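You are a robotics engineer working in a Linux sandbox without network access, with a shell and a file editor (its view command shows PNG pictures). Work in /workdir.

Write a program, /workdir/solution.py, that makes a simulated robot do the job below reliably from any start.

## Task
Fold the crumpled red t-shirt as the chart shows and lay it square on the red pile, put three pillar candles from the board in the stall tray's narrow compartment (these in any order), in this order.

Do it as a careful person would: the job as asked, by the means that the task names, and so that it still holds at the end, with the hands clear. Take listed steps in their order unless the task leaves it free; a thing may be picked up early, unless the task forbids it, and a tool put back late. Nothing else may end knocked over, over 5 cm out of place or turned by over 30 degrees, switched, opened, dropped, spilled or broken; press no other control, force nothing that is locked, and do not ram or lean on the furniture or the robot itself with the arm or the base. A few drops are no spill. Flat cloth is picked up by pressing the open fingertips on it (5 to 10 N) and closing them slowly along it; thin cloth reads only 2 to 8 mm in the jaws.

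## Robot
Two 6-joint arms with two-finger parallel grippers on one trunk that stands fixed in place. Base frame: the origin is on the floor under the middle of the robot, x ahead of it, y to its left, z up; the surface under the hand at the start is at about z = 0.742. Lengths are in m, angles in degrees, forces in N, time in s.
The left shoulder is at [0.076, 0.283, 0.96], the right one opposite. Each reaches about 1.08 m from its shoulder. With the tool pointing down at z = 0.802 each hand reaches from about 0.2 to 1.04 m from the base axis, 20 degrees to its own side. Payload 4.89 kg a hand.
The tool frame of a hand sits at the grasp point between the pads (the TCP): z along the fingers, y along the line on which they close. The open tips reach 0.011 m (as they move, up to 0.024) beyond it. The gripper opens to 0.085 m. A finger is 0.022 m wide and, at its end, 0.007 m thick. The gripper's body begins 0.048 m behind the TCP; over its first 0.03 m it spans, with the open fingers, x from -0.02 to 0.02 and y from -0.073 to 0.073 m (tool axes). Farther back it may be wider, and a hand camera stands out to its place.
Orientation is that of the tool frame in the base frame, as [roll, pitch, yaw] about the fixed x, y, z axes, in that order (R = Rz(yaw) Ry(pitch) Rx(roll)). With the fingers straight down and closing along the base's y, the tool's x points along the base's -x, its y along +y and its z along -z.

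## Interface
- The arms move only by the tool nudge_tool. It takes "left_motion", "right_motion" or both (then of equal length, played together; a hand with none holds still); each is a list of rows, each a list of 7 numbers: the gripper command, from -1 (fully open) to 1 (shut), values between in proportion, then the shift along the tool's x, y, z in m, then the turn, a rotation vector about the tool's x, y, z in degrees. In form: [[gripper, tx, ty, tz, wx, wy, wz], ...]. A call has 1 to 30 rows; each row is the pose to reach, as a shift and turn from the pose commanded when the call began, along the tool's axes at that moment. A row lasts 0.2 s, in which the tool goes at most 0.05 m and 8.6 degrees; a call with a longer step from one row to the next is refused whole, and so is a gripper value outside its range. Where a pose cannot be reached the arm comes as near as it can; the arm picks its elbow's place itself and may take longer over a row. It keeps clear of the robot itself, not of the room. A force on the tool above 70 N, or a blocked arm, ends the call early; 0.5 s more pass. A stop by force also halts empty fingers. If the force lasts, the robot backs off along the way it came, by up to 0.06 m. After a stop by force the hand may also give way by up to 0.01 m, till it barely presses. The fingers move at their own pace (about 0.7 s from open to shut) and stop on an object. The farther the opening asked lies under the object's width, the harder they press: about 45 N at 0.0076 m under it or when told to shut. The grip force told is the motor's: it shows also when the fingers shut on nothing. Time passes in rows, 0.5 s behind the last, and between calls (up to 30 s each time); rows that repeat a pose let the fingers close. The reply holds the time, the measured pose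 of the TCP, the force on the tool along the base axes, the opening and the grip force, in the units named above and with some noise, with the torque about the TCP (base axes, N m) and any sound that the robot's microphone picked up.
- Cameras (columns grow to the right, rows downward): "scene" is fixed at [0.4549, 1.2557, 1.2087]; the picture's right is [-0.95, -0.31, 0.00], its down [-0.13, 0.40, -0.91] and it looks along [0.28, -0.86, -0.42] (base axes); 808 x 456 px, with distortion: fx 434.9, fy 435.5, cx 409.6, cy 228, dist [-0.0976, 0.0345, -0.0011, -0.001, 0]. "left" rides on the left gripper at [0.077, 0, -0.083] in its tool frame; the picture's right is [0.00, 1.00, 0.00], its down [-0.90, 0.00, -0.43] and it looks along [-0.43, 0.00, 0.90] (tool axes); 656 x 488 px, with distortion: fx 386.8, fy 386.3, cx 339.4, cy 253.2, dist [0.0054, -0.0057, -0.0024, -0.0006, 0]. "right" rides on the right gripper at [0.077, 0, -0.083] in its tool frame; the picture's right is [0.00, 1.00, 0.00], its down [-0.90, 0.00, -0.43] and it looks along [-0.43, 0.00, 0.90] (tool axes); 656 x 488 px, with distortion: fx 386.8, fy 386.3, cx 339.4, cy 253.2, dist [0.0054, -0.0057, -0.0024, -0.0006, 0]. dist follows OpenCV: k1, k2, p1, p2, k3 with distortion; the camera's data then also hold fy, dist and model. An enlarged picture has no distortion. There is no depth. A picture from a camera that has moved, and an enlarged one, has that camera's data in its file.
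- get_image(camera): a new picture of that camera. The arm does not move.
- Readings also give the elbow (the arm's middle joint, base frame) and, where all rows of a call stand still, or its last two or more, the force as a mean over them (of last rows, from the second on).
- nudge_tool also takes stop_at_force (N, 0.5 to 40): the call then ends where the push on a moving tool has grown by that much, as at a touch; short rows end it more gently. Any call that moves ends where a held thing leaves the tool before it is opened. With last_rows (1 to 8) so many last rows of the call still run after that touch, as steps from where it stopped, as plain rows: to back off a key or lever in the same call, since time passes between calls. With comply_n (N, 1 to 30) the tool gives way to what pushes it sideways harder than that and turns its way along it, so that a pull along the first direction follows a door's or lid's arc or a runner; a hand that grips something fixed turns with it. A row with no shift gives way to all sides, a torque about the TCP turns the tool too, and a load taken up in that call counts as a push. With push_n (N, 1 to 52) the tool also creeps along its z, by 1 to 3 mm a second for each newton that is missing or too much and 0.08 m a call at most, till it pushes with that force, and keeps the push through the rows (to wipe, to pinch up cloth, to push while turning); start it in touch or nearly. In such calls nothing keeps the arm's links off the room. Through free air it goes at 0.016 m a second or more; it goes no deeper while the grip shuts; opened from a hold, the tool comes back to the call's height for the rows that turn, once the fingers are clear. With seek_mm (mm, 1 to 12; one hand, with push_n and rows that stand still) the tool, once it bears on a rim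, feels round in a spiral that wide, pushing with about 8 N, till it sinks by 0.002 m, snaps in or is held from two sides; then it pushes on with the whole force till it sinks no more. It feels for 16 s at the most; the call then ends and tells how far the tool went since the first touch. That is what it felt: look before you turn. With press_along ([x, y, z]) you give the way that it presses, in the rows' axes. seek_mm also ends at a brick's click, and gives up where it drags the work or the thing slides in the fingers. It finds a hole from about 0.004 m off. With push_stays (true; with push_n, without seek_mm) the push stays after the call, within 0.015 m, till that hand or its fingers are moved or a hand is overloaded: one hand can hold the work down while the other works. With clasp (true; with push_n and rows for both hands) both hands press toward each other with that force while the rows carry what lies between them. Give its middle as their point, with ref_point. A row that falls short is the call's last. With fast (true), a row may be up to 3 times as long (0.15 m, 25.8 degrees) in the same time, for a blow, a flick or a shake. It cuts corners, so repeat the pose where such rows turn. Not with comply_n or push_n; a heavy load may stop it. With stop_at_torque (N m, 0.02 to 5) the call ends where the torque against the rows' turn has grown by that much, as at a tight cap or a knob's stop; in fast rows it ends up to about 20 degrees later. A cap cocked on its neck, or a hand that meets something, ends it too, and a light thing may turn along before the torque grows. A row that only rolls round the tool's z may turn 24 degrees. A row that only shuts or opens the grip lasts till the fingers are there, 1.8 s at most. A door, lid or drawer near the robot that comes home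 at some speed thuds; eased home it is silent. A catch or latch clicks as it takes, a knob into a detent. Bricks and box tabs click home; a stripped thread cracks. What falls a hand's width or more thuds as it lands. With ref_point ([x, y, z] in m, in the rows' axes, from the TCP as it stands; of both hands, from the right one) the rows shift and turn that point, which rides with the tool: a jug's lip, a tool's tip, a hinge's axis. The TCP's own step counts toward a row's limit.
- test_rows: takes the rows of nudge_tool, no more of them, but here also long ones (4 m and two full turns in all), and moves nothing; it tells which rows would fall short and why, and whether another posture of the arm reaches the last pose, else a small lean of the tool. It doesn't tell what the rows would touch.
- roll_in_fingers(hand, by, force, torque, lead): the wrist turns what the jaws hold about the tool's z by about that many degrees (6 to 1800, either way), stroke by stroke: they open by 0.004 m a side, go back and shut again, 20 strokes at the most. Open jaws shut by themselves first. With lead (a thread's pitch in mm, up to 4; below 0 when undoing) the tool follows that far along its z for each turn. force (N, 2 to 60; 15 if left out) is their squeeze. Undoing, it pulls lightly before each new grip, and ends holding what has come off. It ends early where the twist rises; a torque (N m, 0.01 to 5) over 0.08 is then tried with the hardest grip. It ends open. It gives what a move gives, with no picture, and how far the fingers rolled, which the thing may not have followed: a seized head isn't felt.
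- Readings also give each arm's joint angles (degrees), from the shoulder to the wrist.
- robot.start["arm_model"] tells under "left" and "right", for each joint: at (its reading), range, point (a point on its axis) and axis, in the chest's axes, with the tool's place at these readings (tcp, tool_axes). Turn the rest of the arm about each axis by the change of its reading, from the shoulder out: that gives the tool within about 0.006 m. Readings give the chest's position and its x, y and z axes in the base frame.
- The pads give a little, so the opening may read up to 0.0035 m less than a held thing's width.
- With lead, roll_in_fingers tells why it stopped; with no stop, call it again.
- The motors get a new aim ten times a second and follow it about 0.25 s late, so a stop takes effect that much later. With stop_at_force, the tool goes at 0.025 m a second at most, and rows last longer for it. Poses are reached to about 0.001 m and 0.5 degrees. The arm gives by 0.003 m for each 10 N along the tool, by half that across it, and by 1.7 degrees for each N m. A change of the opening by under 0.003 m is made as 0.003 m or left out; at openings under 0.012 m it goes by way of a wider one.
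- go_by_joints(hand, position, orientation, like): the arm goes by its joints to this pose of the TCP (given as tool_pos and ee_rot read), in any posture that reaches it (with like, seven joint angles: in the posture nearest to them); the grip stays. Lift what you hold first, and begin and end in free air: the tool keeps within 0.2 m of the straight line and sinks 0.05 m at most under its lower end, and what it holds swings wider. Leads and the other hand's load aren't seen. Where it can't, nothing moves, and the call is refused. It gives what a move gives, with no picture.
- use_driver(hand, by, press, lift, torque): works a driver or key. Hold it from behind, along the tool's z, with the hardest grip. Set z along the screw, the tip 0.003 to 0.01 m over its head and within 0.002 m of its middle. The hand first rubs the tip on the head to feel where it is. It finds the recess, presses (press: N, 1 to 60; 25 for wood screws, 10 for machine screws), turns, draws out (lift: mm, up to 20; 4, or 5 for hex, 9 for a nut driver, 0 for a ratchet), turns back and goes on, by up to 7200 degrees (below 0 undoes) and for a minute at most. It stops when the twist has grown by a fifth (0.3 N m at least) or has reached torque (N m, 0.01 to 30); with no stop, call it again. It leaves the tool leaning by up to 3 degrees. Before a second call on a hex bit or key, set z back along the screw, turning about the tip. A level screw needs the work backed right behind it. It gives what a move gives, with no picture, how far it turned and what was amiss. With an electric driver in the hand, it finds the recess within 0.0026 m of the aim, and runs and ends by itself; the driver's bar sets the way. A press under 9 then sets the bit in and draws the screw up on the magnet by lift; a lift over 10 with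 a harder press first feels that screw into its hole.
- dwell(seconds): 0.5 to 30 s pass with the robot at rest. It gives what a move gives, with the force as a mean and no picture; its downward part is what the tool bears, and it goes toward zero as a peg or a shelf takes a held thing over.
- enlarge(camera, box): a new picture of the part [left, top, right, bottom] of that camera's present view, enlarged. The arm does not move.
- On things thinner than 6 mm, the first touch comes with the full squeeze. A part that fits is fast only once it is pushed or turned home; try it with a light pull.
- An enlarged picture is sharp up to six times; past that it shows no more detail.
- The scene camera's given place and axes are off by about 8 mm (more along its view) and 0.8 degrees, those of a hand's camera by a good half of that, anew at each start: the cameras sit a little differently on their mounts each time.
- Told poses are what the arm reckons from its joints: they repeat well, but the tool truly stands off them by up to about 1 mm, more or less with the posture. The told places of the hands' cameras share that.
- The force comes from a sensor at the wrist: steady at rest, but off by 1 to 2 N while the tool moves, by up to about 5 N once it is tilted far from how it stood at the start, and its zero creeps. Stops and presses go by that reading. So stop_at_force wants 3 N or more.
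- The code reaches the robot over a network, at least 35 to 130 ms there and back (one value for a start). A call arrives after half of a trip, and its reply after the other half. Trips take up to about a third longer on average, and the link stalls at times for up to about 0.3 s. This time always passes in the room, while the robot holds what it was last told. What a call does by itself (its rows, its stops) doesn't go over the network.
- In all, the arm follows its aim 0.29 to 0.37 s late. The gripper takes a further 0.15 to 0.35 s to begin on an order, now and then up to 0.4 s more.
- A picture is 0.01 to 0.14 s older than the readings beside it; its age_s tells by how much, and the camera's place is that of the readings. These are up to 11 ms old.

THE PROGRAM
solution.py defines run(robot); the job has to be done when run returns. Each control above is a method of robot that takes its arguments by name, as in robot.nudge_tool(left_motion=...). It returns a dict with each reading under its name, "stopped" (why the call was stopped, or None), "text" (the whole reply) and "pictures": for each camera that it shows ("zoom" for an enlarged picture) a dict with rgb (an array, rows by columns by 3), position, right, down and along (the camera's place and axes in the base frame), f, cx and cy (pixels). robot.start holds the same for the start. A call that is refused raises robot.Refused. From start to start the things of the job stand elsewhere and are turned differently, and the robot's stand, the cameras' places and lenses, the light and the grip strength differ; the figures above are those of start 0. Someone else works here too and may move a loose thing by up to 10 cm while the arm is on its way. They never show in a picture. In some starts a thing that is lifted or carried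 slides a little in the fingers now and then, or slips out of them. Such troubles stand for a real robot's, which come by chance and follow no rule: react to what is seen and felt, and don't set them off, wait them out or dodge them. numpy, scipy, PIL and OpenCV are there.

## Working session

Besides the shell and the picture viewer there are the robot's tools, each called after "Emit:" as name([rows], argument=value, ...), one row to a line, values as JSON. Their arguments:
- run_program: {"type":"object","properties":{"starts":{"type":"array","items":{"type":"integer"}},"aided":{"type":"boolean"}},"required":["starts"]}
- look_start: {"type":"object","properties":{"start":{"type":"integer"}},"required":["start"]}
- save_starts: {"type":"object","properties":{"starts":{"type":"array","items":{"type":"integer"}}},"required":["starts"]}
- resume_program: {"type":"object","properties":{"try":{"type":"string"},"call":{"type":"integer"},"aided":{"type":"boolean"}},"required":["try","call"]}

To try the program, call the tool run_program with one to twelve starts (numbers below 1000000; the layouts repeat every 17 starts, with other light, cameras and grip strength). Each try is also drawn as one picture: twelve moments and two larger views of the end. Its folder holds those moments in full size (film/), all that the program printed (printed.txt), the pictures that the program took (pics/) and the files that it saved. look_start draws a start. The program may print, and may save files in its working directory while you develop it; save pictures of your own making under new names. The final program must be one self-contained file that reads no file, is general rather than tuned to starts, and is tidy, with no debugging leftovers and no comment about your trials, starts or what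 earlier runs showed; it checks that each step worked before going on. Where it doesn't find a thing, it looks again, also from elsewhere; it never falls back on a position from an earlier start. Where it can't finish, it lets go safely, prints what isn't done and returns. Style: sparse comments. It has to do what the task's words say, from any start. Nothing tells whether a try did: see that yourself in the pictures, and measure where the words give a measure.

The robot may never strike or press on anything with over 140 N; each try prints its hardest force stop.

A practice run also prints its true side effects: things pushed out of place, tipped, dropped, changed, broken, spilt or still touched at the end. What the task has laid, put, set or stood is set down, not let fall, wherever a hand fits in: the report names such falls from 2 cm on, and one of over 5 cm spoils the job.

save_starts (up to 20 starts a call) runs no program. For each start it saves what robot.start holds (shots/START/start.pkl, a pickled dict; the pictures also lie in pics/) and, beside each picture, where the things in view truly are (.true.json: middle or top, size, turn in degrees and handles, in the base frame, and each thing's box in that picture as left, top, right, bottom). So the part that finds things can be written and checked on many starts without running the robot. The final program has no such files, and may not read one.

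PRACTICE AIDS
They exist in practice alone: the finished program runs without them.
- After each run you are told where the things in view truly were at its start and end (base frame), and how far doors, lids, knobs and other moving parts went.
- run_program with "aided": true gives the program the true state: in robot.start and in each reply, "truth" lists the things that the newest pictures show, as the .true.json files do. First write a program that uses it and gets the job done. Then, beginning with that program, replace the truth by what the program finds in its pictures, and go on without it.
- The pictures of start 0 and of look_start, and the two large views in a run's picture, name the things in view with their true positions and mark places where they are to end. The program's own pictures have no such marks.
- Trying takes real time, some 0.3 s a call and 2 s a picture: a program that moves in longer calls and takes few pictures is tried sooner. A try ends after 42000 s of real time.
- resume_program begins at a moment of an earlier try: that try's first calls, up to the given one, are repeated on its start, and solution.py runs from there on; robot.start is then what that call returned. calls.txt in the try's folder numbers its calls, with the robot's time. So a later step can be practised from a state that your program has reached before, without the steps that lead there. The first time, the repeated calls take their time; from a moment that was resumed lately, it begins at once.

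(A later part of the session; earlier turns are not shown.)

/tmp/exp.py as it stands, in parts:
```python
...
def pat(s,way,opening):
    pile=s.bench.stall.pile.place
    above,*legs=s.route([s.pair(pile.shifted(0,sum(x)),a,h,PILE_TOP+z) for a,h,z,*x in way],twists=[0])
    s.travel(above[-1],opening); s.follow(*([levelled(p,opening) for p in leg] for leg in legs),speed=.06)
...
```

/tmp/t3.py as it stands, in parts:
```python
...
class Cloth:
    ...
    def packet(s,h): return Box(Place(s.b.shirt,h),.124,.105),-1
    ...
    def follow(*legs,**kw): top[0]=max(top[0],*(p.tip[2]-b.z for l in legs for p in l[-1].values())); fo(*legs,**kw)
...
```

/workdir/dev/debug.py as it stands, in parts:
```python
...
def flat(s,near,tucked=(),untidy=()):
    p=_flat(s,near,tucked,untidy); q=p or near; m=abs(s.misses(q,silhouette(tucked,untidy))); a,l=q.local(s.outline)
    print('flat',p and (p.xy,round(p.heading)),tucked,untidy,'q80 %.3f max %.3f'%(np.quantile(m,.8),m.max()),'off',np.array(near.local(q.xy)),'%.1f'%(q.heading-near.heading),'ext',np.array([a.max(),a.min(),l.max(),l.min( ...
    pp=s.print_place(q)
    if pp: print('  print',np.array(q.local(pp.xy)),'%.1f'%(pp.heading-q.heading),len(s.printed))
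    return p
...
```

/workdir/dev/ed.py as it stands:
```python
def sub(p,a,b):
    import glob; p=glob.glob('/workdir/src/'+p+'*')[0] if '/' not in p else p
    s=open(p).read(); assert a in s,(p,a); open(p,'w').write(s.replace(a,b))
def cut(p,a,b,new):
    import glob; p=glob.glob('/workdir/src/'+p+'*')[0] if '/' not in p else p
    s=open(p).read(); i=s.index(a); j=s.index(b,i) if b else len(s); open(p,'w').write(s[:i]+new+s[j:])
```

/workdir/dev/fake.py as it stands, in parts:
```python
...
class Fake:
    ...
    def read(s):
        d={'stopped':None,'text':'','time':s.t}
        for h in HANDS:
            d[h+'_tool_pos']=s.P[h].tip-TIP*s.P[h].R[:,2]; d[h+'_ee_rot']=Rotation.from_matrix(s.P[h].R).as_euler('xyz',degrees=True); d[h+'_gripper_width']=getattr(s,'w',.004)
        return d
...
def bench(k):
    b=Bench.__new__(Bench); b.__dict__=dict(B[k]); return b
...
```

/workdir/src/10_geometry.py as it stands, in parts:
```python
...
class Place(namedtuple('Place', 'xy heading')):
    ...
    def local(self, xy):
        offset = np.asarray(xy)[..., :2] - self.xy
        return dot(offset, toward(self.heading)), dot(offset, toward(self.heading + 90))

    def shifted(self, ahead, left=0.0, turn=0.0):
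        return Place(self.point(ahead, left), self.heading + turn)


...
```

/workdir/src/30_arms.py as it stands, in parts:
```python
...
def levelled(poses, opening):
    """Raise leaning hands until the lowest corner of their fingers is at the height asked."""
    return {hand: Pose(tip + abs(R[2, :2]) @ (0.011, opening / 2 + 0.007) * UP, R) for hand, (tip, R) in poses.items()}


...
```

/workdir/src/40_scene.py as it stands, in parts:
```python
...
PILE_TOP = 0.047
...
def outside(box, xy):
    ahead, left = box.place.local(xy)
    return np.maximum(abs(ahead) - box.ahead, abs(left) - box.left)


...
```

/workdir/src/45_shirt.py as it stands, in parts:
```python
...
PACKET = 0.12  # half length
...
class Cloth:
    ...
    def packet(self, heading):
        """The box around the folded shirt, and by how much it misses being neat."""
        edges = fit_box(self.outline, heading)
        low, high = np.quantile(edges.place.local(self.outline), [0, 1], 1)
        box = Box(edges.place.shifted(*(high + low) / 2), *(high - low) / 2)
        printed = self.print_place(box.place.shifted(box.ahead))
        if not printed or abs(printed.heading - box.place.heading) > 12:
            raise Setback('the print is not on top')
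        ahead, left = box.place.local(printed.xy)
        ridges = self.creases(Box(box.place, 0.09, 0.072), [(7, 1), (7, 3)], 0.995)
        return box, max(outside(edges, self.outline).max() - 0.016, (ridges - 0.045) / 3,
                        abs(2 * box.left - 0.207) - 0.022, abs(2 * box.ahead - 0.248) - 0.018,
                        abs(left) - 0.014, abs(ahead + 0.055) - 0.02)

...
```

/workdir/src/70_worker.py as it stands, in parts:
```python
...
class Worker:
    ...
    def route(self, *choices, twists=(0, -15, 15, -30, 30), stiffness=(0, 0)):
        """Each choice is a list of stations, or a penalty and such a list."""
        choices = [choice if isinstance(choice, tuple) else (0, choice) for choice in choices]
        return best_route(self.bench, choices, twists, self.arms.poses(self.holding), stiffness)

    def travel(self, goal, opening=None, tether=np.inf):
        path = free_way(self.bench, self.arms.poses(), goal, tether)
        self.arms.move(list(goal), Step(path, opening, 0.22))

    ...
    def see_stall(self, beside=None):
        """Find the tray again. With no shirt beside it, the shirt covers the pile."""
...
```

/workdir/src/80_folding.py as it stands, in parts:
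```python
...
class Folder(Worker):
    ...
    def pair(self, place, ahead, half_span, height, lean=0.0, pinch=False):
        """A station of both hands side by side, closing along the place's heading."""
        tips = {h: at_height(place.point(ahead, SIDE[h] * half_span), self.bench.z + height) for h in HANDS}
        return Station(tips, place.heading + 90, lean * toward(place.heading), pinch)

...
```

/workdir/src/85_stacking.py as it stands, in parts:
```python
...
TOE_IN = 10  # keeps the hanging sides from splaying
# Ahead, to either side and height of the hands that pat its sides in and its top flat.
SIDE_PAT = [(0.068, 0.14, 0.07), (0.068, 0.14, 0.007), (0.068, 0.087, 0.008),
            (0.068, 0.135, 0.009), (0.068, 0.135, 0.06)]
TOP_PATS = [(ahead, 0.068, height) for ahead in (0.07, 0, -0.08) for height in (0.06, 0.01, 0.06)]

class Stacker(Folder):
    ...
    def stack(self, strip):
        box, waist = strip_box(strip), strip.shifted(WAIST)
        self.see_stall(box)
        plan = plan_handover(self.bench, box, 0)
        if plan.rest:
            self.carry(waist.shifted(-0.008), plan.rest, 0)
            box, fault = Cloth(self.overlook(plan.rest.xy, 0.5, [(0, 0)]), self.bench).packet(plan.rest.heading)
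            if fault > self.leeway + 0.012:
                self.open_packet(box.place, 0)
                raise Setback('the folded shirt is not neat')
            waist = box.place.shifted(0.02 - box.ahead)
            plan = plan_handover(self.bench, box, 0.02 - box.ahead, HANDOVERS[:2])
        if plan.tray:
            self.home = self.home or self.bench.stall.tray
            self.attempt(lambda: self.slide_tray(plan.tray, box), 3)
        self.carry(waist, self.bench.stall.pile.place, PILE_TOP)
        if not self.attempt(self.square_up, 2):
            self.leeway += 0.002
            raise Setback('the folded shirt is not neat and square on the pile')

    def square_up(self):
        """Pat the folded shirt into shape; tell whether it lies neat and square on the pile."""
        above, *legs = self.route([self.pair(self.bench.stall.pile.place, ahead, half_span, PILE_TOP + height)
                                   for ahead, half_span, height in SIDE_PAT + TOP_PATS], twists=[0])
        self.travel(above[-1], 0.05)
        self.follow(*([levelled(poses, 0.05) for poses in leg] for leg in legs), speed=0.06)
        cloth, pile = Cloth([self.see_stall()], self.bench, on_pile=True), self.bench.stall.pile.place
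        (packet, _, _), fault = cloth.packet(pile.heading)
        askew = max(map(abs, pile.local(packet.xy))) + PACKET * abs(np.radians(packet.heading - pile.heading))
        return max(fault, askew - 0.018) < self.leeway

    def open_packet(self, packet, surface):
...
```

View /tmp/a.png

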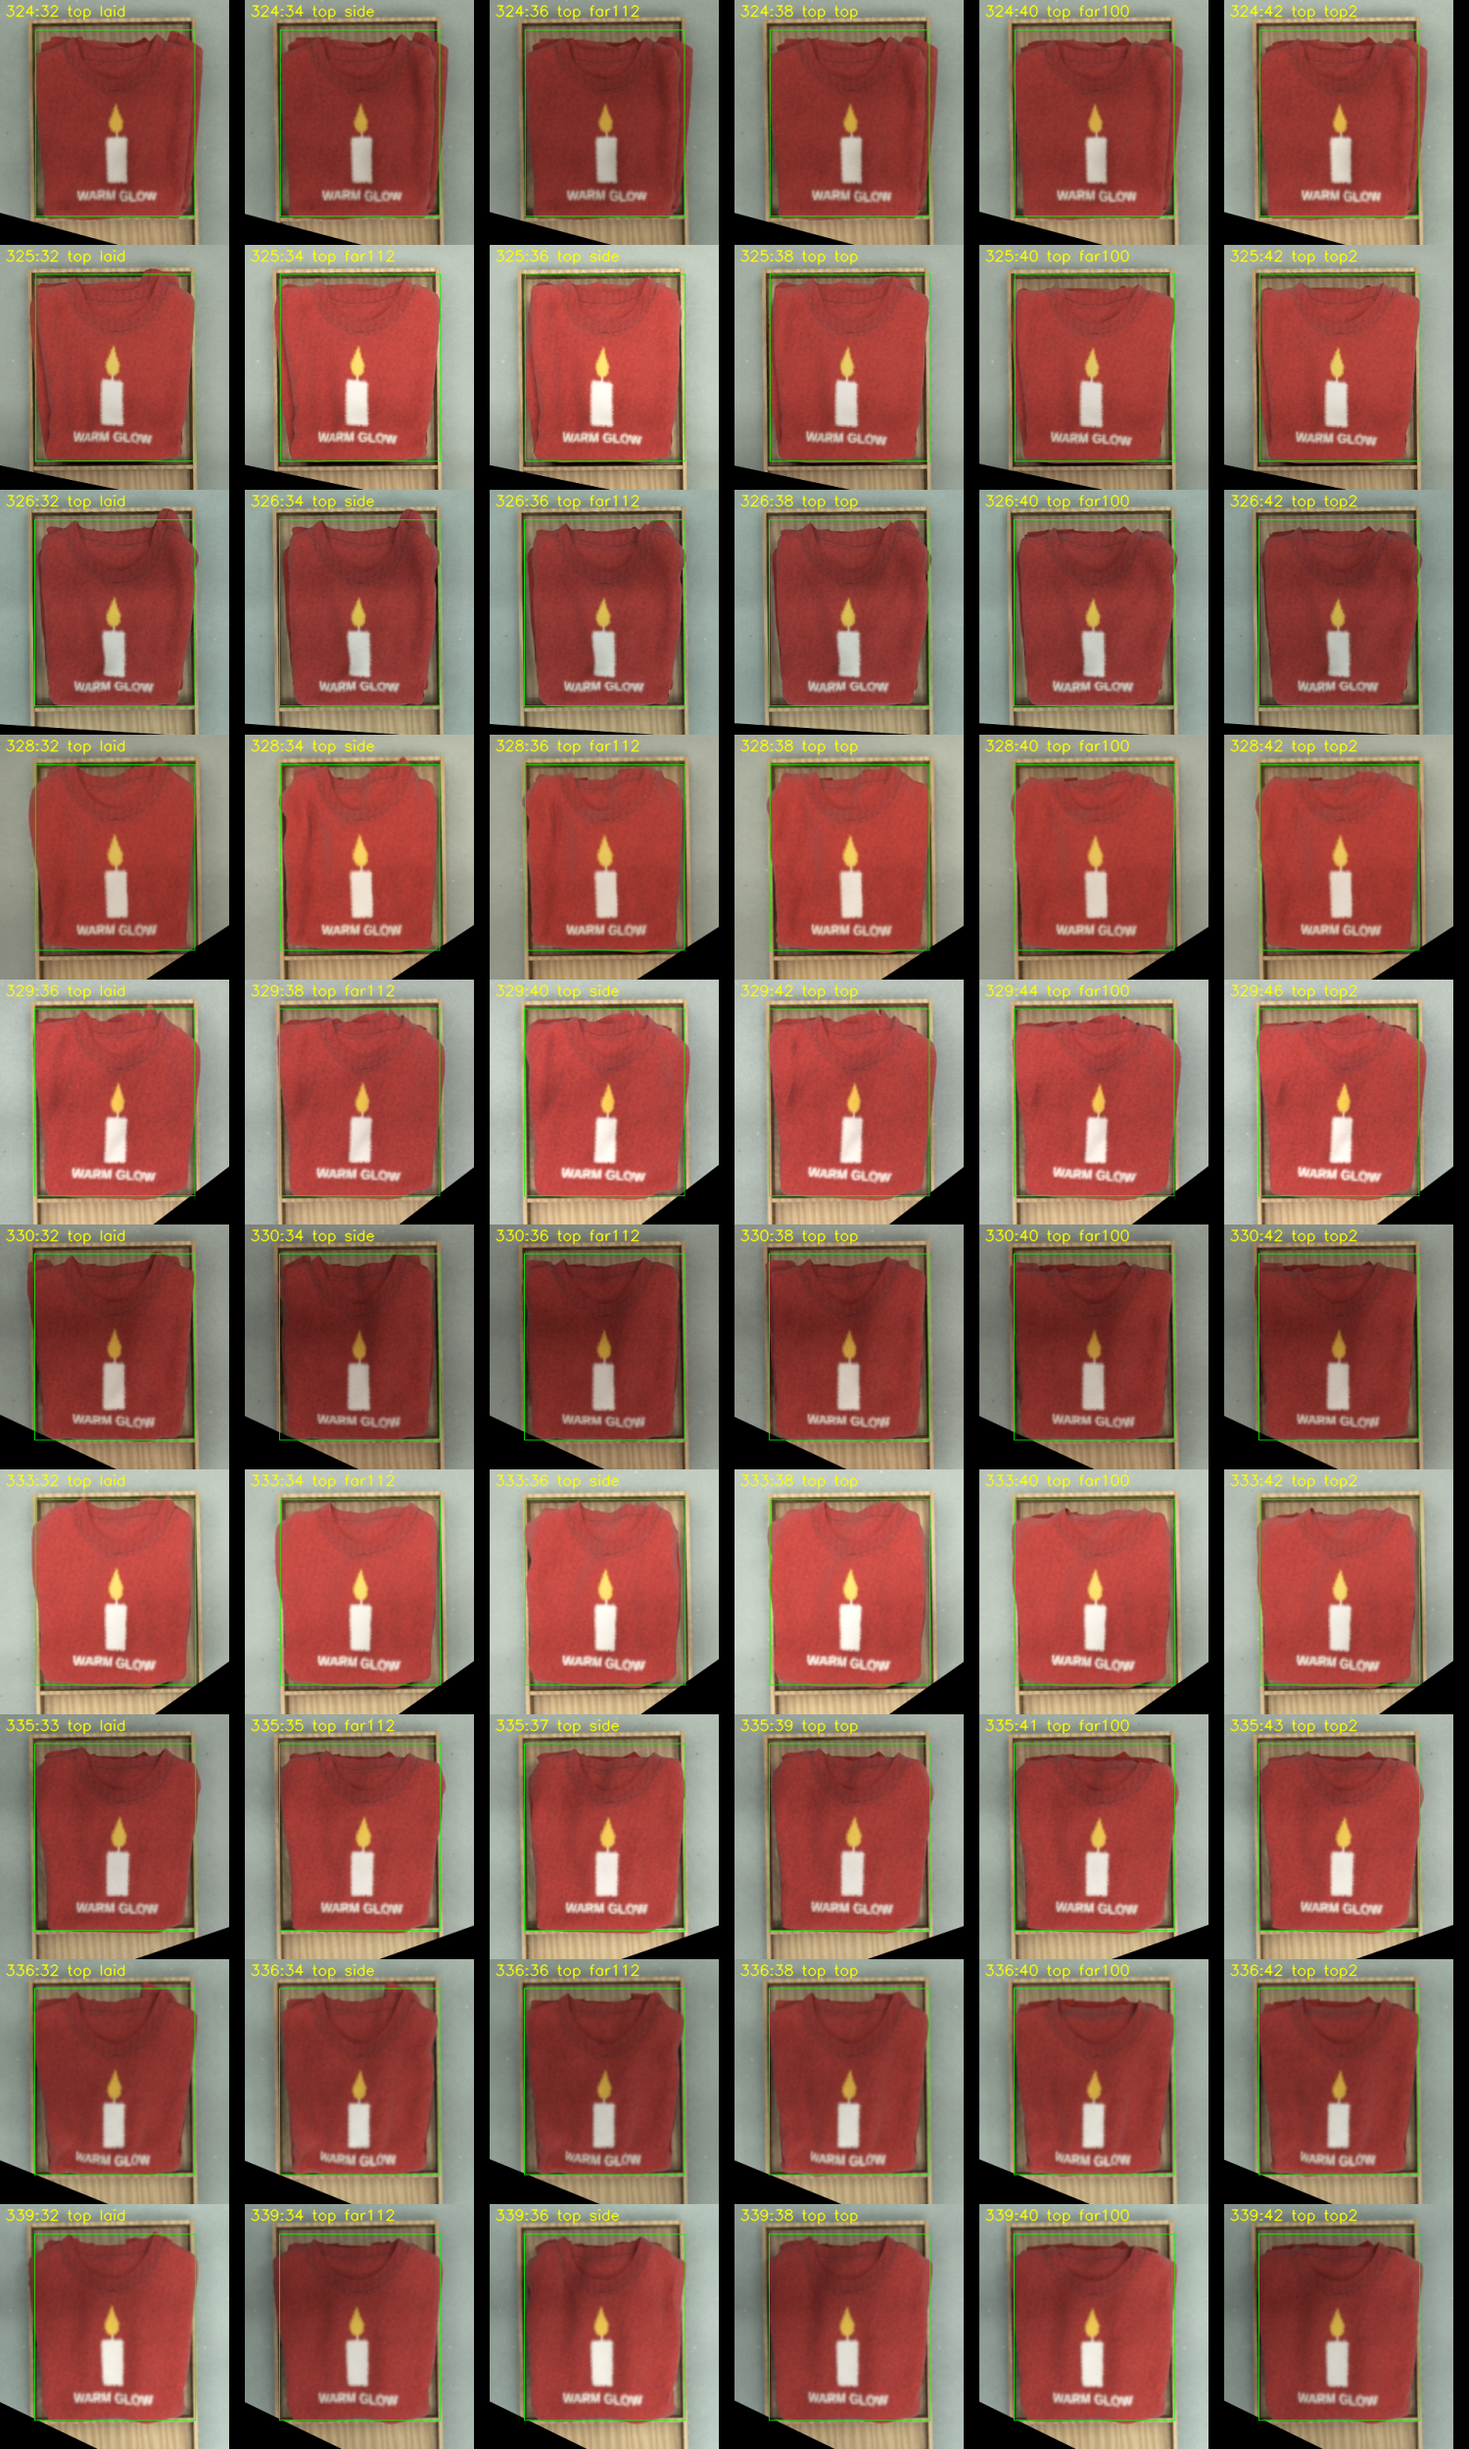

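```bash
cd /workdir; cat src/70_worker.py; cat src/60_routes.py; cat /tmp/t5.py
```

```text
# ---------------------------------------------------------------- looking and reaching

CAMERA = np.array([0.077, 0, -0.083 - TIP])
TABLE_GUESS = 0.742


def sighting(target, distance, R, off_axis):
    """The pose that shows the target so many degrees off the fingers' direction."""
    cos, sin = toward(off_axis)
    return Pose(target - R @ (CAMERA + distance * np.array([-sin, 0, cos])), R)


class Worker:
    def __init__(self, robot):
        self.robot, self.arms = robot, Arms(robot)
        self.bench, self.mounts, self.tints, self.holding = None, {}, {}, set()

    def alone(self, poses):
        """These poses, with an idle hand out of the way."""
        return {**{hand: PARK[hand] for hand in HANDS if hand not in self.holding}, **poses}

    def route(self, *choices, twists=(0, -15, 15, -30, 30), stiffness=(0, 0)):
        """Each choice is a list of stations, or a penalty and such a list."""
        choices = [choice if isinstance(choice, tuple) else (0, choice) for choice in choices]
        return best_route(self.bench, choices, twists, self.arms.poses(self.holding), stiffness)

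    def travel(self, goal, opening=None, tether=np.inf):
        path = free_way(self.bench, self.arms.poses(), goal, tether)
        self.arms.move(list(goal), Step(path, opening, 0.22))

    def follow(self, *legs, speed=0.2):
        self.arms.move(list(legs[0][0]), *(Step(leg, speed=speed) for leg in legs))

    def grasp(self, down, opening, width):
        hand, = down[-1]
        self.holding.add(hand)
        self.follow(down, speed=0.1)
        self.arms.move([hand], Step(opening=opening))
        if not -0.004 < self.arms.width(hand) - width < 0.0023:
            raise Setback('the fingers missed their hold')

    def release(self, opening, *legs):
        hands, self.holding = list(self.holding), set()
        self.arms.move(hands, Step(opening=opening), *(Step(leg, speed=0.08) for leg in legs[:-1]), Step(legs[-1]))

    def picture(self, hand):
        return self.robot.get_image(camera=hand)['pictures'][hand]

    def look(self, hand):
        return View(self.picture(hand), self.mounts[hand], self.tints[hand])

    def overlook(self, xy, distance, offsets, hand=None):
        """Views from above of points ahead and left of a spot, as seen from the arm's base."""
        hand = hand or nearer_hand(xy)
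        place, views = Place(xy, outward(hand, xy)), []
        for offset in offsets:
            target = at_height(place.point(*offset), self.bench.z)
            goals = [self.alone({hand: sighting(target, distance, tool(place.heading, lean), 14)})
                     for lean in sorted(range(-44, 45, 3), key=lambda lean: abs(lean + 14))]
            slacks = slack(self.bench, [{**self.arms.poses(), **goal} for goal in goals])
            self.travel(goals[np.minimum(slacks, 0.005).argmax()], FULL_OPEN)
            views.append(self.look(hand))
        return views

    def survey(self):
        middle = np.mean([pose.tip[1] for pose in self.arms.poses().values()]) + 0.1
        lanes = {LEFT: 0.24 + 0.7 * middle, RIGHT: -0.22 + 0.5 * middle}
        shots = []
        for x, z, yaw, ahead, aside in [(0.42, 1.22, 0, -20, 0), (0.6, 1.25, 0, 5, 0),
                                        (0.66, 1.18, -75, 5, 15), (0.66, 1.18, 75, -5, -15)]:
            self.travel({h: Pose(np.array([x, lanes[h], z]), tool(yaw * SIDE[h], ahead, aside * SIDE[h]))
                         for h in HANDS}, FULL_OPEN)
            shots += [(hand, self.picture(hand)) for hand in HANDS]
        self.mounts = fit_mounts(shots)
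        self.tints = {hand: table_tint([p for h, p in shots if h == hand]) for hand in HANDS}
        views = [View(picture, self.mounts[hand], self.tints[hand]) for hand, picture in shots]
        self.bench = Bench(views, self.touch_table(ROOM.depth(bare_table(views, TABLE_GUESS))))
        self.see_candles(self.bench.board)

    def touch_table(self, room):
        merits = {h: np.minimum(room, 0.15) - 0.3 * abs(distance_from(h, ROOM.xy) - 0.65) for h in HANDS}
        hand = max(HANDS, key=lambda h: merits[h].max())
        xy = ROOM.xy.reshape(-1, 2)[merits[hand].argmax()]
        above = {hand: Pose(at_height(xy, TABLE_GUESS + 0.25), tool(outward(hand, xy)))}
        self.travel(self.alone(above), 0.015)
        self.follow([moved(above, -0.225 * UP)])
        if not self.arms.move([hand], Step([moved(above, -0.28 * UP)], speed=0.02), stop_at_force=5):
            raise Setback('the table was not felt')
        self.arms.move([hand], Step(rows=4), push_n=3)
        z = self.arms.pose(hand).tip[2]
        self.follow([above])
        return z

    def see_candles(self, xy, view=None, around=0.22):
        """Renew what is known of the standing candles near a spot."""
        view = view or self.overlook(xy, 0.5, [(0, 0)])[0]
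        grid, top = Grid(Place(xy, 0), around, around, 0.002), self.bench.z + BOARD_TOP + CANDLE_HEIGHT
        in_sight = grid.depth(view.shows(at_height(grid.xy, top)) & (length(grid.xy - xy) < around))
        seen = find_candles(view, grid, top, 0.9 if around > 0.1 else 0.82)
        unseen = [candle for candle in self.bench.candles if grid.sample(in_sight, candle) < 0.03]
        self.bench.update(candles=distinct(seen + unseen))
        return seen

    def see_stall(self, beside=None):
        """Find the tray again. With no shirt beside it, the shirt covers the pile."""
        bench, (tray, pile) = self.bench, self.bench.stall
        grid = Grid(tray, 0.33, 0.29, 0.002)
        allowed = (bench.inside(grid.xy) > 0.005) | (bench.off_tray(grid.xy) < 0.005)
        if beside:
            allowed &= outside(beside, grid.xy) > 0.008
        for offset in [(0, 0), (-0.1, 0), (0.1, 0.06), (0.1, -0.06)]:
            views = self.overlook(tray.xy, 0.56, [offset])
            stall = find_stall(views, grid, bench.z, allowed)
            if stall:
                covered = pile._replace(place=carried_along(pile.place, tray, stall.tray))
                bench.update(stall=stall if beside else Stall(stall.tray, covered))
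                return views[0]
        raise Setback('the stall tray was not found')


# ---------------------------------------------------------------- how to get there

# Fingertips by hand, the yaw across which they close, and the lean wished for: of both, and toward each other.
Station = namedtuple('Station', 'tips yaw lean pinch toe_in', defaults=((0, 0), False, 0))
LEANS = np.array([lean for lean in itertools.product(range(-70, 71, 10), repeat=2) if np.hypot(*lean) < 73])
IMPOSSIBLE = 1e4
RIGID = (IMPOSSIBLE, IMPOSSIBLE)
PINCH_COSTS = (LEANS[:, 0] / 15) ** 2 + excess(abs(LEANS[:, :1]) - 30, 2) + IMPOSSIBLE * (LEANS[:, 1] != 0)


def smoothest(leans, rolls, costs, stiffness):
    """The cheapest chain of leans, one for each point of a way; a stiff load resists their change."""
    total, origins, weights = costs[0], [], np.array([0.0025, 0.0025, *stiffness])
    for i in range(1, len(costs)):
        change = (leans[i - 1][:, None] - leans[i]) ** 2
        jumps = (abs(rolls[i - 1][:, None] - rolls[i]) > 90) | (change[..., 0] + change[..., 1] > 37 ** 2)
        steps = total[:, None] + change @ weights + IMPOSSIBLE * jumps
        origins.append(steps.argmin(0))
        total = steps.min(0) + costs[i]
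    picks = [total.argmin()]
    for origin in reversed(origins):
        picks.insert(0, origin[picks[0]])
    return total.min(), (np.arange(len(picks)), np.array(picks))


def best_route(bench, choices, twists, held, stiffness):
    """Legs of poses, one leg a station, for the best of these (penalty, stations)."""
    least, legs = 200, None
    for penalty, stations in sorted(choices, key=lambda choice: choice[0]):
        if penalty >= least:
            break
        hands = list(stations[0].tips)
        idle = [arm_shape(hand, held.get(hand, PARK[hand]))[0] for hand in HANDS if hand not in hands]
        ends = np.cumsum([0] + [1 + int(max(abs(b.yaw - a.yaw) / 30,
                                            *(length(b.tips[h] - a.tips[h]) / 0.15 for h in hands)))
                                for a, b in zip(stations, stations[1:])])
        shares = np.stack([np.interp(range(ends[-1] + 1), ends, row) for row in np.eye(len(ends))], 1)
        options = {hand: [] for hand in hands}
        for hand, flip, twist in itertools.product(hands, (0, 180), twists):
            yaws = shares @ [[s.yaw + flip + twist] for s in stations]
            poses = Pose((shares @ [s.tips[hand] for s in stations])[:, None], tool(yaws, *LEANS.T))
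            balls, margin = arm_shape(hand, poses)
            if margin.max(1).min() < 0:
                continue
            rolls = posture(hand, poses)[..., 5]
            own = LEANS * toward(flip)[0] + (shares @ [(SIDE[hand] * s.toe_in, 0) for s in stations])[:, None]
            leans = Place(0, yaws).point(*LEANS.T) - (shares @ [s.lean for s in stations])[:, None]
            costs = ((length(leans) / 50) ** 2 + excess(0.002 - bench.headroom(balls)[..., 1:], 0.002)
                     + IMPOSSIBLE * (margin < 0) + (twist / 12) ** 2 / len(yaws))
            costs[ends[[s.pinch for s in stations]]] += PINCH_COSTS
            if hand in held:
                costs[0] += (6 * (3 - (poses.R[0] * held[hand].R).sum((1, 2)))
                             + excess(abs(rolls[0, :, None] - posture(hand, held[hand])[5]) - 150, 20))
            options[hand].append((costs.min(1).sum(), poses, balls, np.dstack([leans, own]), rolls, costs))
        for choice in sorted(itertools.product(*options.values()), key=lambda c: sum(o[0] for o in c)):
            if penalty + sum(option[0] for option in choice) >= least:
                break
            for order in itertools.permutations(zip(hands, choice)):
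                total, way, others = penalty, {}, idle
                for hand, (_, poses, balls, leans, rolls, costs) in order:
                    for gap in (arms_gap(balls, other) for other in others):
                        costs = costs + IMPOSSIBLE * (gap < 0.012) + excess(0.05 - gap[..., None], 0.012)
                    cost, picks = smoothest(leans, rolls, costs, stiffness)
                    total, others = total + cost, [balls[picks][:, None]]
                    way[hand] = list(map(Pose, poses.tip[:, 0], poses.R[picks]))
                if total < least:
                    least, legs = total, [[{h: way[h][i + 1] for h in hands} for i in range(a, b)]
                                          for a, b in zip([-1, *ends], ends)]
    if legs is None:
        raise Setback('the arms found no way')
    return legs


def swing(start, goal, straight):
    """Poses between two, by the joints; the fingertips may keep to straight lines."""
    path = [dict(start) for _ in range(16)]
    for hand in goal:
        postures = np.linspace(posture(hand, start[hand]), posture(hand, goal[hand]), len(path))
        for poses, q, tip in zip(path, postures, np.linspace(start[hand].tip, goal[hand].tip, len(path))):
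            poses[hand] = Pose(tip, pose_of(hand, q).R) if straight else pose_of(hand, q)
    return path[1:]


def slack(bench, path):
    """For each pose, how far the arms are from their limits, each other and all else."""
    poses = {hand: Pose(*map(np.array, zip(*(stop[hand] for stop in path)))) for hand in HANDS}
    balls, gaps = map(list, zip(*(arm_shape(hand, poses[hand]) for hand in HANDS)))
    gaps.append(arms_gap(*balls) - 0.025)
    if bench:
        gaps += [bench.headroom(arm).min(-1) - 0.012 for arm in balls]
    return np.min(gaps, 0)


def free_way(bench, start, goal, tether=np.inf):
    def raised(poses, z):
        return {h: Pose(at_height(poses[h].tip, max(poses[h].tip[2], z)), poses[h].R) for h in goal}

    ends = slack(bench, [start, {**start, **goal}]).min()
    detours = [[]] + [[raised(start, z), raised(goal, z)] for z in (0.92, 1.1)]
    detours += [[moved(poses, -0.12 * UP)] for poses in (start, goal)]
    detours += [[raised(start, 0.92), {h: PARK[h] for h in goal}, raised(goal, 0.92)]]
    detours += [[{h: Pose(PARK[h].tip, poses[h].R) for h in goal}] for poses in (start, goal)]
    orders = [[goal]] + [[[hand], [OTHER[hand]]] for hand in HANDS if len(goal) == 2]
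    ways = []
    for order, detour, straight in itertools.product(orders, detours, (True, False)):
        path = [start]
        for stop, hands in itertools.product(detour + [goal], order):
            path += swing(path[-1], {hand: stop[hand] for hand in hands}, straight)
        span = max(length(poses[LEFT].tip - poses[RIGHT].tip) for poses in path)
        least = min(slack(bench, path).min() - min(ends, 0), tether - span)
        if least > -0.001:
            return path
        ways.append((least, path))
    least, path = max(ways, key=lambda way: way[0])
    if least < -0.012:
        raise Setback('the arms found no free way')
    return path
exec(open('/tmp/t3.py').read().split("if __name__")[0])
exec('def pat'+open('/tmp/exp.py').read().split('def pat')[1].split('def square_up')[0])
for r in sorted(glob.glob('/workdir/runs/07[35]_*')):
    m=re.search(r'STEP square_up call (\d+)',open(r+'/log.txt').read())
    if m:
        f,_=job(r.split('/')[-1]+'/state'+m[1]); print(r[-3:],int(r[-3:])%17,end=' '); guard('far',lambda:pat(f,far(.1),0))
```

```bash
cd /workdir; cat src/90_candles.py; cat src/30_arms.py; cat dev/final.py; cat /tmp/f76.py
```

```text
# ---------------------------------------------------------------- candles

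SLOTS = np.array([-0.074, 0, 0.074])
CANDLE_GRIP = 0.047  # over its foot


class Job(Stacker):
    def stocked(self, xy):
        return outside(Box(self.bench.stall.tray.shifted(COMPARTMENT), 0.015, 0.1), xy) < 0

    def grip_yaws(self, xy):
        """Penalties and yaws with which the fingers keep off the other candles."""
        yaws = np.arange(0, 180, 22.5)
        fingers = Place(xy, yaws[:, None]).point(0, np.array([-0.055, -0.035, 0.035, 0.055]))
        gaps = nearest(fingers, self.bench.candles) - CANDLE_RADIUS
        return [(penalty, yaw) for penalty, yaw in zip(excess(0.05 - gaps, 0.01), yaws) if penalty < 8]

    def candle_route(self, xy, goal):
        def stations(hand, pick, put):
            swept = pick + outward(hand, goal) - outward(hand, xy)
            put = swept + wrap(put - swept, 180)
            return [Station({hand: at_height(spot, self.bench.z + CANDLE_GRIP - TIP + z)}, yaw, pinch=True)
                    for spot, z, yaw in ((xy, 0.138, pick), (xy, BOARD_TOP, pick), (xy, over, pick), (goal, over, put),
                                         (goal, 0.045, put), (goal, 0, put), (goal, 0.1, put))]

        lane = Place(xy, bearing(goal - xy)).point(*patch(0, length(goal - xy), 0.03, 0.01))
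        over = self.bench.highest(lane) + 0.045
        legs = self.route(*((a + b, stations(hand, pick, put))
                            for hand in HANDS if distance_from(hand, [xy, goal]).max() < 1.03
                            for a, pick in self.grip_yaws(xy) for b, put in self.grip_yaws(goal)),
                          twists=[0], stiffness=RIGID)
        # The candle is held at the TCP, not at the fingertips.
        return [[{hand: Pose(tip + TIP * (R[:, 2] + UP), R) for hand, (tip, R) in poses.items()} for poses in leg]
                for leg in legs]

    def move_candle(self, xy, goal):
        bench, others = self.bench, [other for other in self.bench.candles if other is not xy]
        bench.update(candles=others)
        try:
            legs = self.candle_route(xy, goal)
        except Setback:
            goal = plan_relay(bench, xy)
            legs = self.candle_route(xy, goal)
        finally:
            bench.update(candles=others + [xy])
        above, down, lift, over, lower, put, up = legs
        hand, = above[-1]
        self.travel(self.alone(above[-1]), FULL_OPEN)
        shift = min((seen - xy for seen in self.see_candles(xy, self.look(hand), 0.06)), key=length, default=None)
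        if shift is None or length(shift) > 0.015:
            raise Setback('the candle is not where it was')
        down, lift = ([moved(poses, at_height(shift, 0)) for poses in leg] for leg in (above + down, lift))
        self.grasp(down, 2 * CANDLE_RADIUS - 0.005, 2 * CANDLE_RADIUS)
        bench.update(candles=others + [goal])
        self.follow(lift, over)
        self.set_down(hand, lower, put)
        self.release(0.062, up)

    def set_down(self, hand, lower, put):
        """A high touch means a rim, unless it is as high to both sides: then the candle has slid."""
        for across in (0, -0.008, 0.008, 0):
            shift = at_height(across * toward(self.bench.stall.tray.heading), 0)
            self.follow([moved(lower[-1], shift)], speed=0.12)
            if not self.arms.move([hand], Step([moved(put[-1], shift - 0.015 * UP)], speed=0.015), stop_at_force=4):
                raise Setback('the candle did not touch down')
            if self.arms.pose(hand).tip[2] < put[-1][hand].tip[2] + TRAY_RIM / 2:
                return

    def stand_up(self, fallen):
        """Take a fallen candle with the fingers leaning to its foot, and lean them back by a quarter turn."""
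        def way(hand, flip, lean, turn):
            yaw = fallen.heading + flip
            return [self.alone({hand: Pose(at_height(xy, bench.z + 0.07) + TIP * R[:, 2], R)}) for xy, R in (
                (fallen.point(0.006), tool(yaw, lean)), (spot, tool(yaw + turn, lean - 90 * np.sign(lean))))]

        def raised(by):
            return [moved(self.arms.poses([hand]), by * UP)]

        bench, spot = self.bench, plan_relay(self.bench, fallen.xy)
        hand, (pick, put) = max(((h, way(h, *grip, turn)) for turn in (0, 45, -45, 90, -90, 135, -135) for h in HANDS
                                 for grip in ((0, -50), (0, -40), (180, 35))),
                                key=lambda option: min(*slack(bench, option[1]), 0.025))
        self.travel(pick, 0.075)
        self.arms.move([hand], Step(raised(-0.065), speed=0.02), stop_at_force=4)
        self.grasp(raised(0.007), 2 * CANDLE_RADIUS - 0.005, 2 * CANDLE_RADIUS)
        self.follow([{hand: pick[hand]}])
        self.travel(put)
        self.arms.move([hand], Step(raised(-0.05), speed=0.015), stop_at_force=4)
        self.release(0.075, raised(0.1))
        bench.update(candles=bench.candles + [spot])
        return spot

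    def check_candles(self, spot):
        """Look for candles near a spot, and stand up one that has fallen."""
        view, = self.overlook(spot, 0.5, [(0, 0)])
        seen, fallen = self.see_candles(spot, view), find_fallen_candle(view, spot, self.bench.z)
        if fallen and self.bench.inside(fallen.xy) > -0.02:
            fallen = find_fallen_candle(*self.overlook(fallen.xy, 0.4, [(0, 0)]), fallen.xy, self.bench.z, 0.06)
            if fallen:
                return self.see_candles(self.stand_up(fallen))
        return seen

    def loose_candle(self):
        """Look where candles were last, then all about the board and from there to the tray."""
        bench = self.bench
        compartment = bench.stall.tray.point(COMPARTMENT)
        known = sorted((xy for xy in bench.candles if not self.stocked(xy)), key=lambda xy: length(xy - compartment))
        lane = Place(bench.board, bearing(compartment - bench.board))
        spots = [lane.point(ahead, left) for left in (0, -0.2, 0.2)
                 for ahead in np.arange(-0.05, length(compartment - bench.board), 0.22)]
        for spot in known + [xy for xy in spots if bench.inside(xy) > -0.03]:
            loose = [xy for xy in self.check_candles(spot) if not self.stocked(xy)]
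            if loose:
                return min(loose, key=lambda xy: length(xy - compartment))
        raise Setback('no more candles were found')

    def stock_candles(self):
        bench = self.bench
        for _ in range(3 * len(SLOTS)):
            self.see_stall()
            self.check_candles(bench.stall.tray.point(COMPARTMENT))
            if sum(map(self.stocked, bench.candles)) >= len(SLOTS):
                return
            xy = self.loose_candle()
            free = [slot for slot in bench.stall.tray.point(COMPARTMENT, SLOTS)
                    if nearest(slot, [other for other in bench.candles if other is not xy]) > 0.055]
            if not free:
                raise Setback('the compartment has no free place')
            self.move_candle(xy, max(free, key=lambda slot: length(slot - bench.board)))
        raise Setback('the candles did not stay in the compartment')


def run(robot):
    job = Job(robot)
    steps = [('finding the things', job.survey, 2), ('folding the shirt onto the pile', job.place_shirt, 12),
             ('putting the tray back', job.return_tray, 3), ('putting the candles in the tray', job.stock_candles, 8)]
    for i, (_, step, tries) in enumerate(steps):
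        try:
            job.attempt(step, tries)
        except (Setback, robot.Refused) as trouble:
            print(f"Not done: {', '.join(name for name, *_ in steps[i:])} ({trouble}).")
            return
    print('The shirt lies folded on the pile and three candles stand in the narrow compartment.')


# ---------------------------------------------------------------- moving

Step = namedtuple('Step', 'path opening speed rows', defaults=((), None, 0.2, 1))


def blend(a, b, share):
    return Pose(a.tip + share * (b.tip - a.tip), a.R @ turned(share * turn_between(a.R, b.R)))


def moved(poses, shift):
    return {hand: Pose(pose.tip + shift, pose.R) for hand, pose in poses.items()}


def levelled(poses, opening):
    """Raise leaning hands until the lowest corner of their fingers is at the height asked."""
    return {hand: Pose(tip + abs(R[2, :2]) @ (0.011, opening / 2 + 0.007) * UP, R) for hand, (tip, R) in poses.items()}


class Arms:
    def __init__(self, robot):
        self.robot, self.reading = robot, robot.start
        self.opening = {hand: self.width(hand) for hand in HANDS}

    def pose(self, hand):
        R = Rotation.from_euler('xyz', self.reading[hand + '_ee_rot'], degrees=True).as_matrix()
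        return Pose(self.reading[hand + '_tool_pos'] + TIP * R[:, 2], R)

    def poses(self, hands=HANDS):
        return {hand: self.pose(hand) for hand in hands}

    def width(self, hand):
        return self.reading[hand + '_gripper_width']

    def grips(self, hand):
        return self.width(hand) > self.opening[hand] + (0.003 if self.opening[hand] else 0.0008)

    def motion(self, rows):
        motion = {}
        for hand, now in self.poses(rows[0][0]).items():
            motion[hand + '_motion'] = [
                [float(np.clip(1 - 2 * opening[hand] / FULL_OPEN, -1, 1))]
                + (now.R.T @ (poses[hand].tip - TIP * poses[hand].R[:, 2] - now.tip) + TIP * UP).tolist()
                + turn_between(now.R, poses[hand].R).tolist() for poses, opening in rows]
        return motion

    def move(self, hands, *steps, **options):
        """Play the steps; tell whether a touch that was asked for ended them."""
        rows, poses, opening = [], self.poses(hands), self.opening
        for step in steps:
            if step.opening is not None:
                opening = {**opening, **dict.fromkeys(hands, step.opening)}
            path = [poses] + [{**poses, **stop} for stop in step.path or [{}]]
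            times = np.cumsum([0] + [
                1e-6 + max(max(length(b[h].tip - a[h].tip) / step.speed,
                               length(turn_between(a[h].R, b[h].R)) / (190 * step.speed)) for h in hands)
                for a, b in zip(path, path[1:])])
            count = max(step.rows, int(np.ceil(times[-1] / 0.2)))
            for at in np.interp(np.linspace(0, times[-1], count + 1)[1:], times, range(len(path))):
                i = min(int(at), len(path) - 2)
                rows.append(({h: blend(path[i][h], path[i + 1][h], at - i) for h in hands}, opening))
            poses = path[-1]
        for i in range(0, len(rows), 30):
            self.reading = self.robot.nudge_tool(**self.motion(rows[i:i + 30]), **options)
            self.opening = rows[i:i + 30][-1][1]
            stopped = self.reading['stopped']
            if stopped and 'stop_at_force' in options:
                return True
            if stopped:
                raise Setback(stopped)
        if 'push_n' not in options and self.short_of(poses):
            self.reading = self.robot.dwell(seconds=0.6)
            if self.short_of(poses):
                raise Setback('a pose was not reached')
        return False

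    def short_of(self, poses):
        return any(length(self.pose(hand).tip - pose.tip) > 0.012 for hand, pose in poses.items())
exec(open('/workdir/dev/load.py').read())
def load(f):
    p=json.load(open(f)); p={k:(np.array(v) if isinstance(v,list) else v) for k,v in p.items()}; p['rgb']=cv2.imread(f[:-5]+'.png')[:,:,::-1].copy(); return f[:-5].split('_')[-1],p
def shots(run):
    return [load(f) for f in sorted(glob.glob(run+'/pics/*.json')) if 'scene' not in f and not os.path.basename(f).startswith('000')]
def cams(S):
    return fit_mounts(S[:8]),{h:table_tint([p for k,p in S[:8] if k==h]) for h in HANDS}
def measure(tag,piles):
    ims=[]
    for k,(x,y,z,turn,sx,sy,sz) in piles.items():
        S=shots(f'/workdir/runs/{tag}_start{k}'); M,T=cams(S); h,p=S[-2]; v=View(p,M[h],T[h])
        pile=Place(np.array([x,y]),turn+90); g=Grid(pile.shifted(-.04),.2,.15,.001); pts=at_height(g.xy,z+.0105+.018)
        im=cv2.remap(v.rgb,v.project(pts).astype(np.float32),None,cv2.INTER_CUBIC); red=v.colours(pts).red
        m=ndimage.binary_fill_holes(blob(tidy(red,2),red)); o=g.outline(m); e=fit_box(o,pile.heading); a,l=pile.local(o); ea,el=e.place.local(o)
        r=lambda x:np.round(1000*np.array(x)).astype(int)
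        print(k,'body',r([2*e.ahead,2*e.left]),'overall',r([np.ptp(ea),np.ptp(el)]),'turn %.1f'%(e.place.heading-pile.heading),'past pile edges far/near/left/right',r([a.max()-.122,-a.min()-.122,l.max()-.1075,-l.min()-.1075]),'out of body',r(outside(e,o).max()),'true middle off',r(pile.local(np.array([sx,sy]))),'over pile',r(sz-z-.0105))
        q=g.index(pile.point(np.array([-.122,.122]),np.array([-.1075,.1075]))).astype(int); cv2.rectangle(im,(q[1,0],q[0,0]),(q[1,1],q[0,1]),(0,255,0),1)
        ims.append(upright(im,k))
    sheet(ims,6)
exec(open('/workdir/dev/final.py').read())
measure('076',{300:(.824,.372,.781,-100,.821,.38,.804),301:(.637,.449,.774,-105,.63,.454,.799),302:(.576,.417,.773,-71,.568,.414,.796),303:(.806,.384,.784,-111,.796,.383,.807),304:(.876,.171,.767,-109,.872,.169,.79),305:(.497,.406,.77,-69,.486,.405,.792),306:(.86,.7,.769,-102,.846,.695,.793),307:(.649,.405,.782,-86,.64,.41,.803),308:(.909,.196,.783,-102,.904,.2,.805),309:(.595,.456,.772,-90,.589,.454,.794),310:(.714,.429,.771,-110,.707,.427,.793),311:(1.098,.387,.776,-141,1.091,.391,.8)})
```

```bash
cd /workdir; cat > /tmp/e.py <<'EOF'
exec(open('dev/ed.py').read())
sub('85',"""# Ahead, to either side and height of the hands that pat its sides in and its top flat.
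SIDE_PAT = [(0.068, 0.14, 0.07), (0.068, 0.14, 0.007), (0.068, 0.087, 0.008),
            (0.068, 0.135, 0.009), (0.068, 0.135, 0.06)]
""","""# Ahead, to either side and height of the hands that pat its sides and its collar end in and its top flat.
SIDE_PAT = [(0.068, 0.14, 0.07), (0.068, 0.14, 0.007), (0.068, 0.087, 0.008),
            (0.068, 0.135, 0.009), (0.068, 0.135, 0.06)]
END_PAT = [(0.148, 0.058, 0.06), (0.148, 0.058, 0.002), (0.105, 0.058, 0.002),
           (0.145, 0.058, 0.004), (0.145, 0.058, 0.06)]
""")
sub('85','''    def square_up(self):
        """Pat the folded shirt into shape; tell whether it lies neat and square on the pile."""
        above, *legs = self.route([self.pair(self.bench.stall.pile.place, ahead, half_span, PILE_TOP + height)
                                   for ahead, half_span, height in SIDE_PAT + TOP_PATS], twists=[0])
        self.travel(above[-1], 0.05)
        self.follow(*([levelled(poses, 0.05) for poses in leg] for leg in legs), speed=0.06)
        cloth, pile = Cloth([self.see_stall()], self.bench, on_pile=True), self.bench.stall.pile.place
        (packet, _, _), fault = cloth.packet(pile.heading)
        askew = max(map(abs, pile.local(packet.xy))) + PACKET * abs(np.radians(packet.heading - pile.heading))
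        return max(fault, askew - 0.018) < self.leeway
''','''    def pat(self, place, way, opening):
        above, *legs = self.route([self.pair(place, ahead, half_span, PILE_TOP + height)
                                   for ahead, half_span, height in way], twists=[0])
        self.travel(above[-1], opening)
        self.follow(*([levelled(poses, opening) for poses in leg] for leg in legs), speed=0.06)

    def square_up(self):
        """Pat the folded shirt into shape; tell whether it lies neat and square on the pile."""
        pile = self.bench.stall.pile.place
        for deeper in (0, 0.006):
            self.pat(pile, SIDE_PAT, 0.05)
            for aside in (-0.011, 0.011):
                self.pat(pile.shifted(-deeper, aside), END_PAT, 0)
            self.pat(pile, TOP_PATS, 0.05)
            cloth, pile = Cloth([self.see_stall()], self.bench, on_pile=True), self.bench.stall.pile.place
            (packet, _, _), fault = cloth.packet(pile.heading)
            askew = max(map(abs, pile.local(packet.xy))) + PACKET * abs(np.radians(packet.heading - pile.heading))
            if max(fault, askew - 0.018) < self.leeway:
                return True
        return False
''')
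sub('45',"outside(edges, self.outline).max() - 0.016","outside(edges, self.outline).max() - 0.013")
sub('85',"if fault > self.leeway + 0.012:","if fault > self.leeway + 0.014:")
EOF
python3 /tmp/e.py; cat /tmp/t3.py; grep -n "def plan_handover" -A45 src/50_layout.py; grep -n "def pair" -A8 src/80_folding.py
```

```text
exec(open('/workdir/dev/fake.py').read())
import traceback
ST='071_start204/state21 068_start188/state21 067_start172/state21 066_start173/state21 070_start208/state21 071_start209/state21 071_start210/state27 066_start177/state21 071_start212/state21 066_start179/state21 070_start214/state21 070_start215/state21 071_start216/state21 070_start217/state21 071_start218/state21 071_start219/state21 071_start220/state21'.split()
class Cloth:
    def __init__(s,v,b,on_pile=0): s.b=b
    def packet(s,h): return Box(Place(s.b.shirt,h),.124,.105),-1
P=lambda p:(p.xy.round(2).tolist(),round(p.heading))
def guard(tag,fn):
    try: return fn()
    except (Setback,AssertionError) as e: print('   FAIL',tag,e,[x.name for x in traceback.extract_tb(e.__traceback__)][2:]); f.holding=set(); f.robot.P=dict(PARK); f.arms.reading=f.robot.read()
if __name__=='__main__' and 't3' in sys.argv[0]:
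  for k in map(int,sys.argv[1:] or range(17)):
    f,_=job(ST[k]); b=f.bench; f.robot.w=.006; top=[0]
    fo=f.follow
    def follow(*legs,**kw): top[0]=max(top[0],*(p.tip[2]-b.z for l in legs for p in l[-1].values())); fo(*legs,**kw)
    f.follow=follow
    f.see_stall=lambda beside=None: f.overlook(b.stall.tray.xy,.56,[(0,0)])
    L=plan_layout(b); print(k,'cost %.1f'%L.cost,P(L.flat),L.side,end=' ')
    def lay(): assert f.lay_out(Collar(L.flat,L.flat.point(-.06,[.14,-.14]),mirrored(np.array([SHOULDER]))),L.flat)
    guard('lay',lay)
    for u in (1,-1):
        H=plan_layout(b,None,[(-u,u)],True); top[0]=0; guard('high%d'%-u,lambda:f.tuck(L.flat,H,True)); print('| high',-u,'%.1f'%H.cost,np.round(L.flat.local(H.flat.xy),2),round(H.flat.heading-L.flat.heading),'top %.2f'%top[0],end=' ')
    print(flush=True)
    def rest():
        q=f.tuck(L.flat,L,False); q=f.tuck(q,plan_layout(b,q,[(-L.side,)]),False); f.stack(q); f.return_tray(); f.open_packet(b.stall.pile.place,PILE_TOP)
    guard('rest',rest)
130:def plan_handover(bench, cloth, grip, ways=HANDOVERS):
131-    plans = []
132-    for bother, bounds in ways:
133-        if all(plan.cost > bother for plan in plans):
134-            cost, x = cheapest(lambda x: handover_cost(bench, cloth, grip, x), bounds)
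135-            plans.append(Handover(cost + bother, *handover_places(bench, x)))
136-    return min(plans, key=lambda plan: plan.cost)
137-
138-
139-def plan_layout(bench, shirt=None, orders=((1, -1), (-1, 1)), lifted=False):
140-    """Where to spread the shirt, unless it lies already, and how to tuck it so that all grips are in reach."""
141-    def cost(x, order):
142-        place = place_from(x)
143-        total = drop_cost(bench, place, -order[0]) if lifted else 0 if shirt else flat_cost(bench, place)
144-        for side, drags in zip(order, (x[3:5], x[5:7])):
145-            total = total + tuck_cost(bench, place, side, drags)
146-            place = after_tuck(place, side, drags)
147-        return total + handover_cost(bench, strip_box(place), 0, x[7:])
148-
149-    plans = []
150-    play = lifted * np.outer((0.12, 0.12, 15), (-1, 1))
151-    spots = list(np.array([*shirt.xy, shirt.heading])[:, None] + play) if shirt else TABLE_BOUNDS
152-    for (bother, bounds), order in itertools.product(HANDOVERS, orders):
153-        if all(plan.cost > bother for plan in plans):
154-            total, x = cheapest(lambda x: cost(x, order), spots + 2 * DRAG_BOUNDS + bounds)
155-            plans.append(Layout(total + bother, place_from(x), order[0], x[3:5]))
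156-    return min(plans, key=lambda plan: plan.cost)
157-
158-
159-# The way of the hand that trails the shirt: ahead of where its far end comes to lie, and height.
160-TRAIL = [(-0.18, 0.68), (-0.18, 0.59), (0.28, 0.35)]
161-LOW_TRAIL = [(-0.18, 0.48), (0.28, 0.26)]
162-LAY_ASIDE = [(-0.18, 0.33), (0.15, 0.04)]
163-# To draw the hanging shirt onto the table, collar first: the cloth's slack, ahead and height of the hand
164-# at the sleeve, and of the hand at the hem from there.
165-DRAW = [(0.016, 0.06, 0.24, 0, 0.36), (0.016, 0.05, 0.14, 0, 0.36), (0.018, -0.11, 0.025, 0, 0.36),
166-        (0.04, -0.11, 0.02, -0.33, 0.02), (0.04, -0.11, 0.16, -0.33, 0.02)]
167-SLEEVE_GRIP = 0.22
168-OVERHANG = 0.06  # the most that a corner may hang over the table's edge
169-DRAWN = np.concatenate([polyline((0.04, left), (-0.29 + 0.83 * left, left)) for left in np.linspace(-0.15, 0.15, 7)]
170-                       + [polyline((-0.04, 0.16), (-0.08, 0.23)), polyline((-0.02, -0.2), (-0.45, -0.2)),
171-                          polyline((-0.08, -0.22), (-0.36, -0.22))])
172-HIGH_REACH = 0.92
173-
174-
175-def height_cost(bench, hand, xy):
22:    def pair(self, place, ahead, half_span, height, lean=0.0, pinch=False):
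23-        """A station of both hands side by side, closing along the place's heading."""
24-        tips = {h: at_height(place.point(ahead, SIDE[h] * half_span), self.bench.z + height) for h in HANDS}
25-        return Station(tips, place.heading + 90, lean * toward(place.heading), pinch)
26-
27-    def pinch(self, above, down, opening, feel=False):
28-        """Flat cloth is pinched firmly and slowly, to gather all its layers; a heap is felt for and nipped."""
29-        arms, hands, push = self.arms, list(above[-1]), 6 if feel else 9.5
30-        self.travel(self.alone(above[-1]), opening)
```

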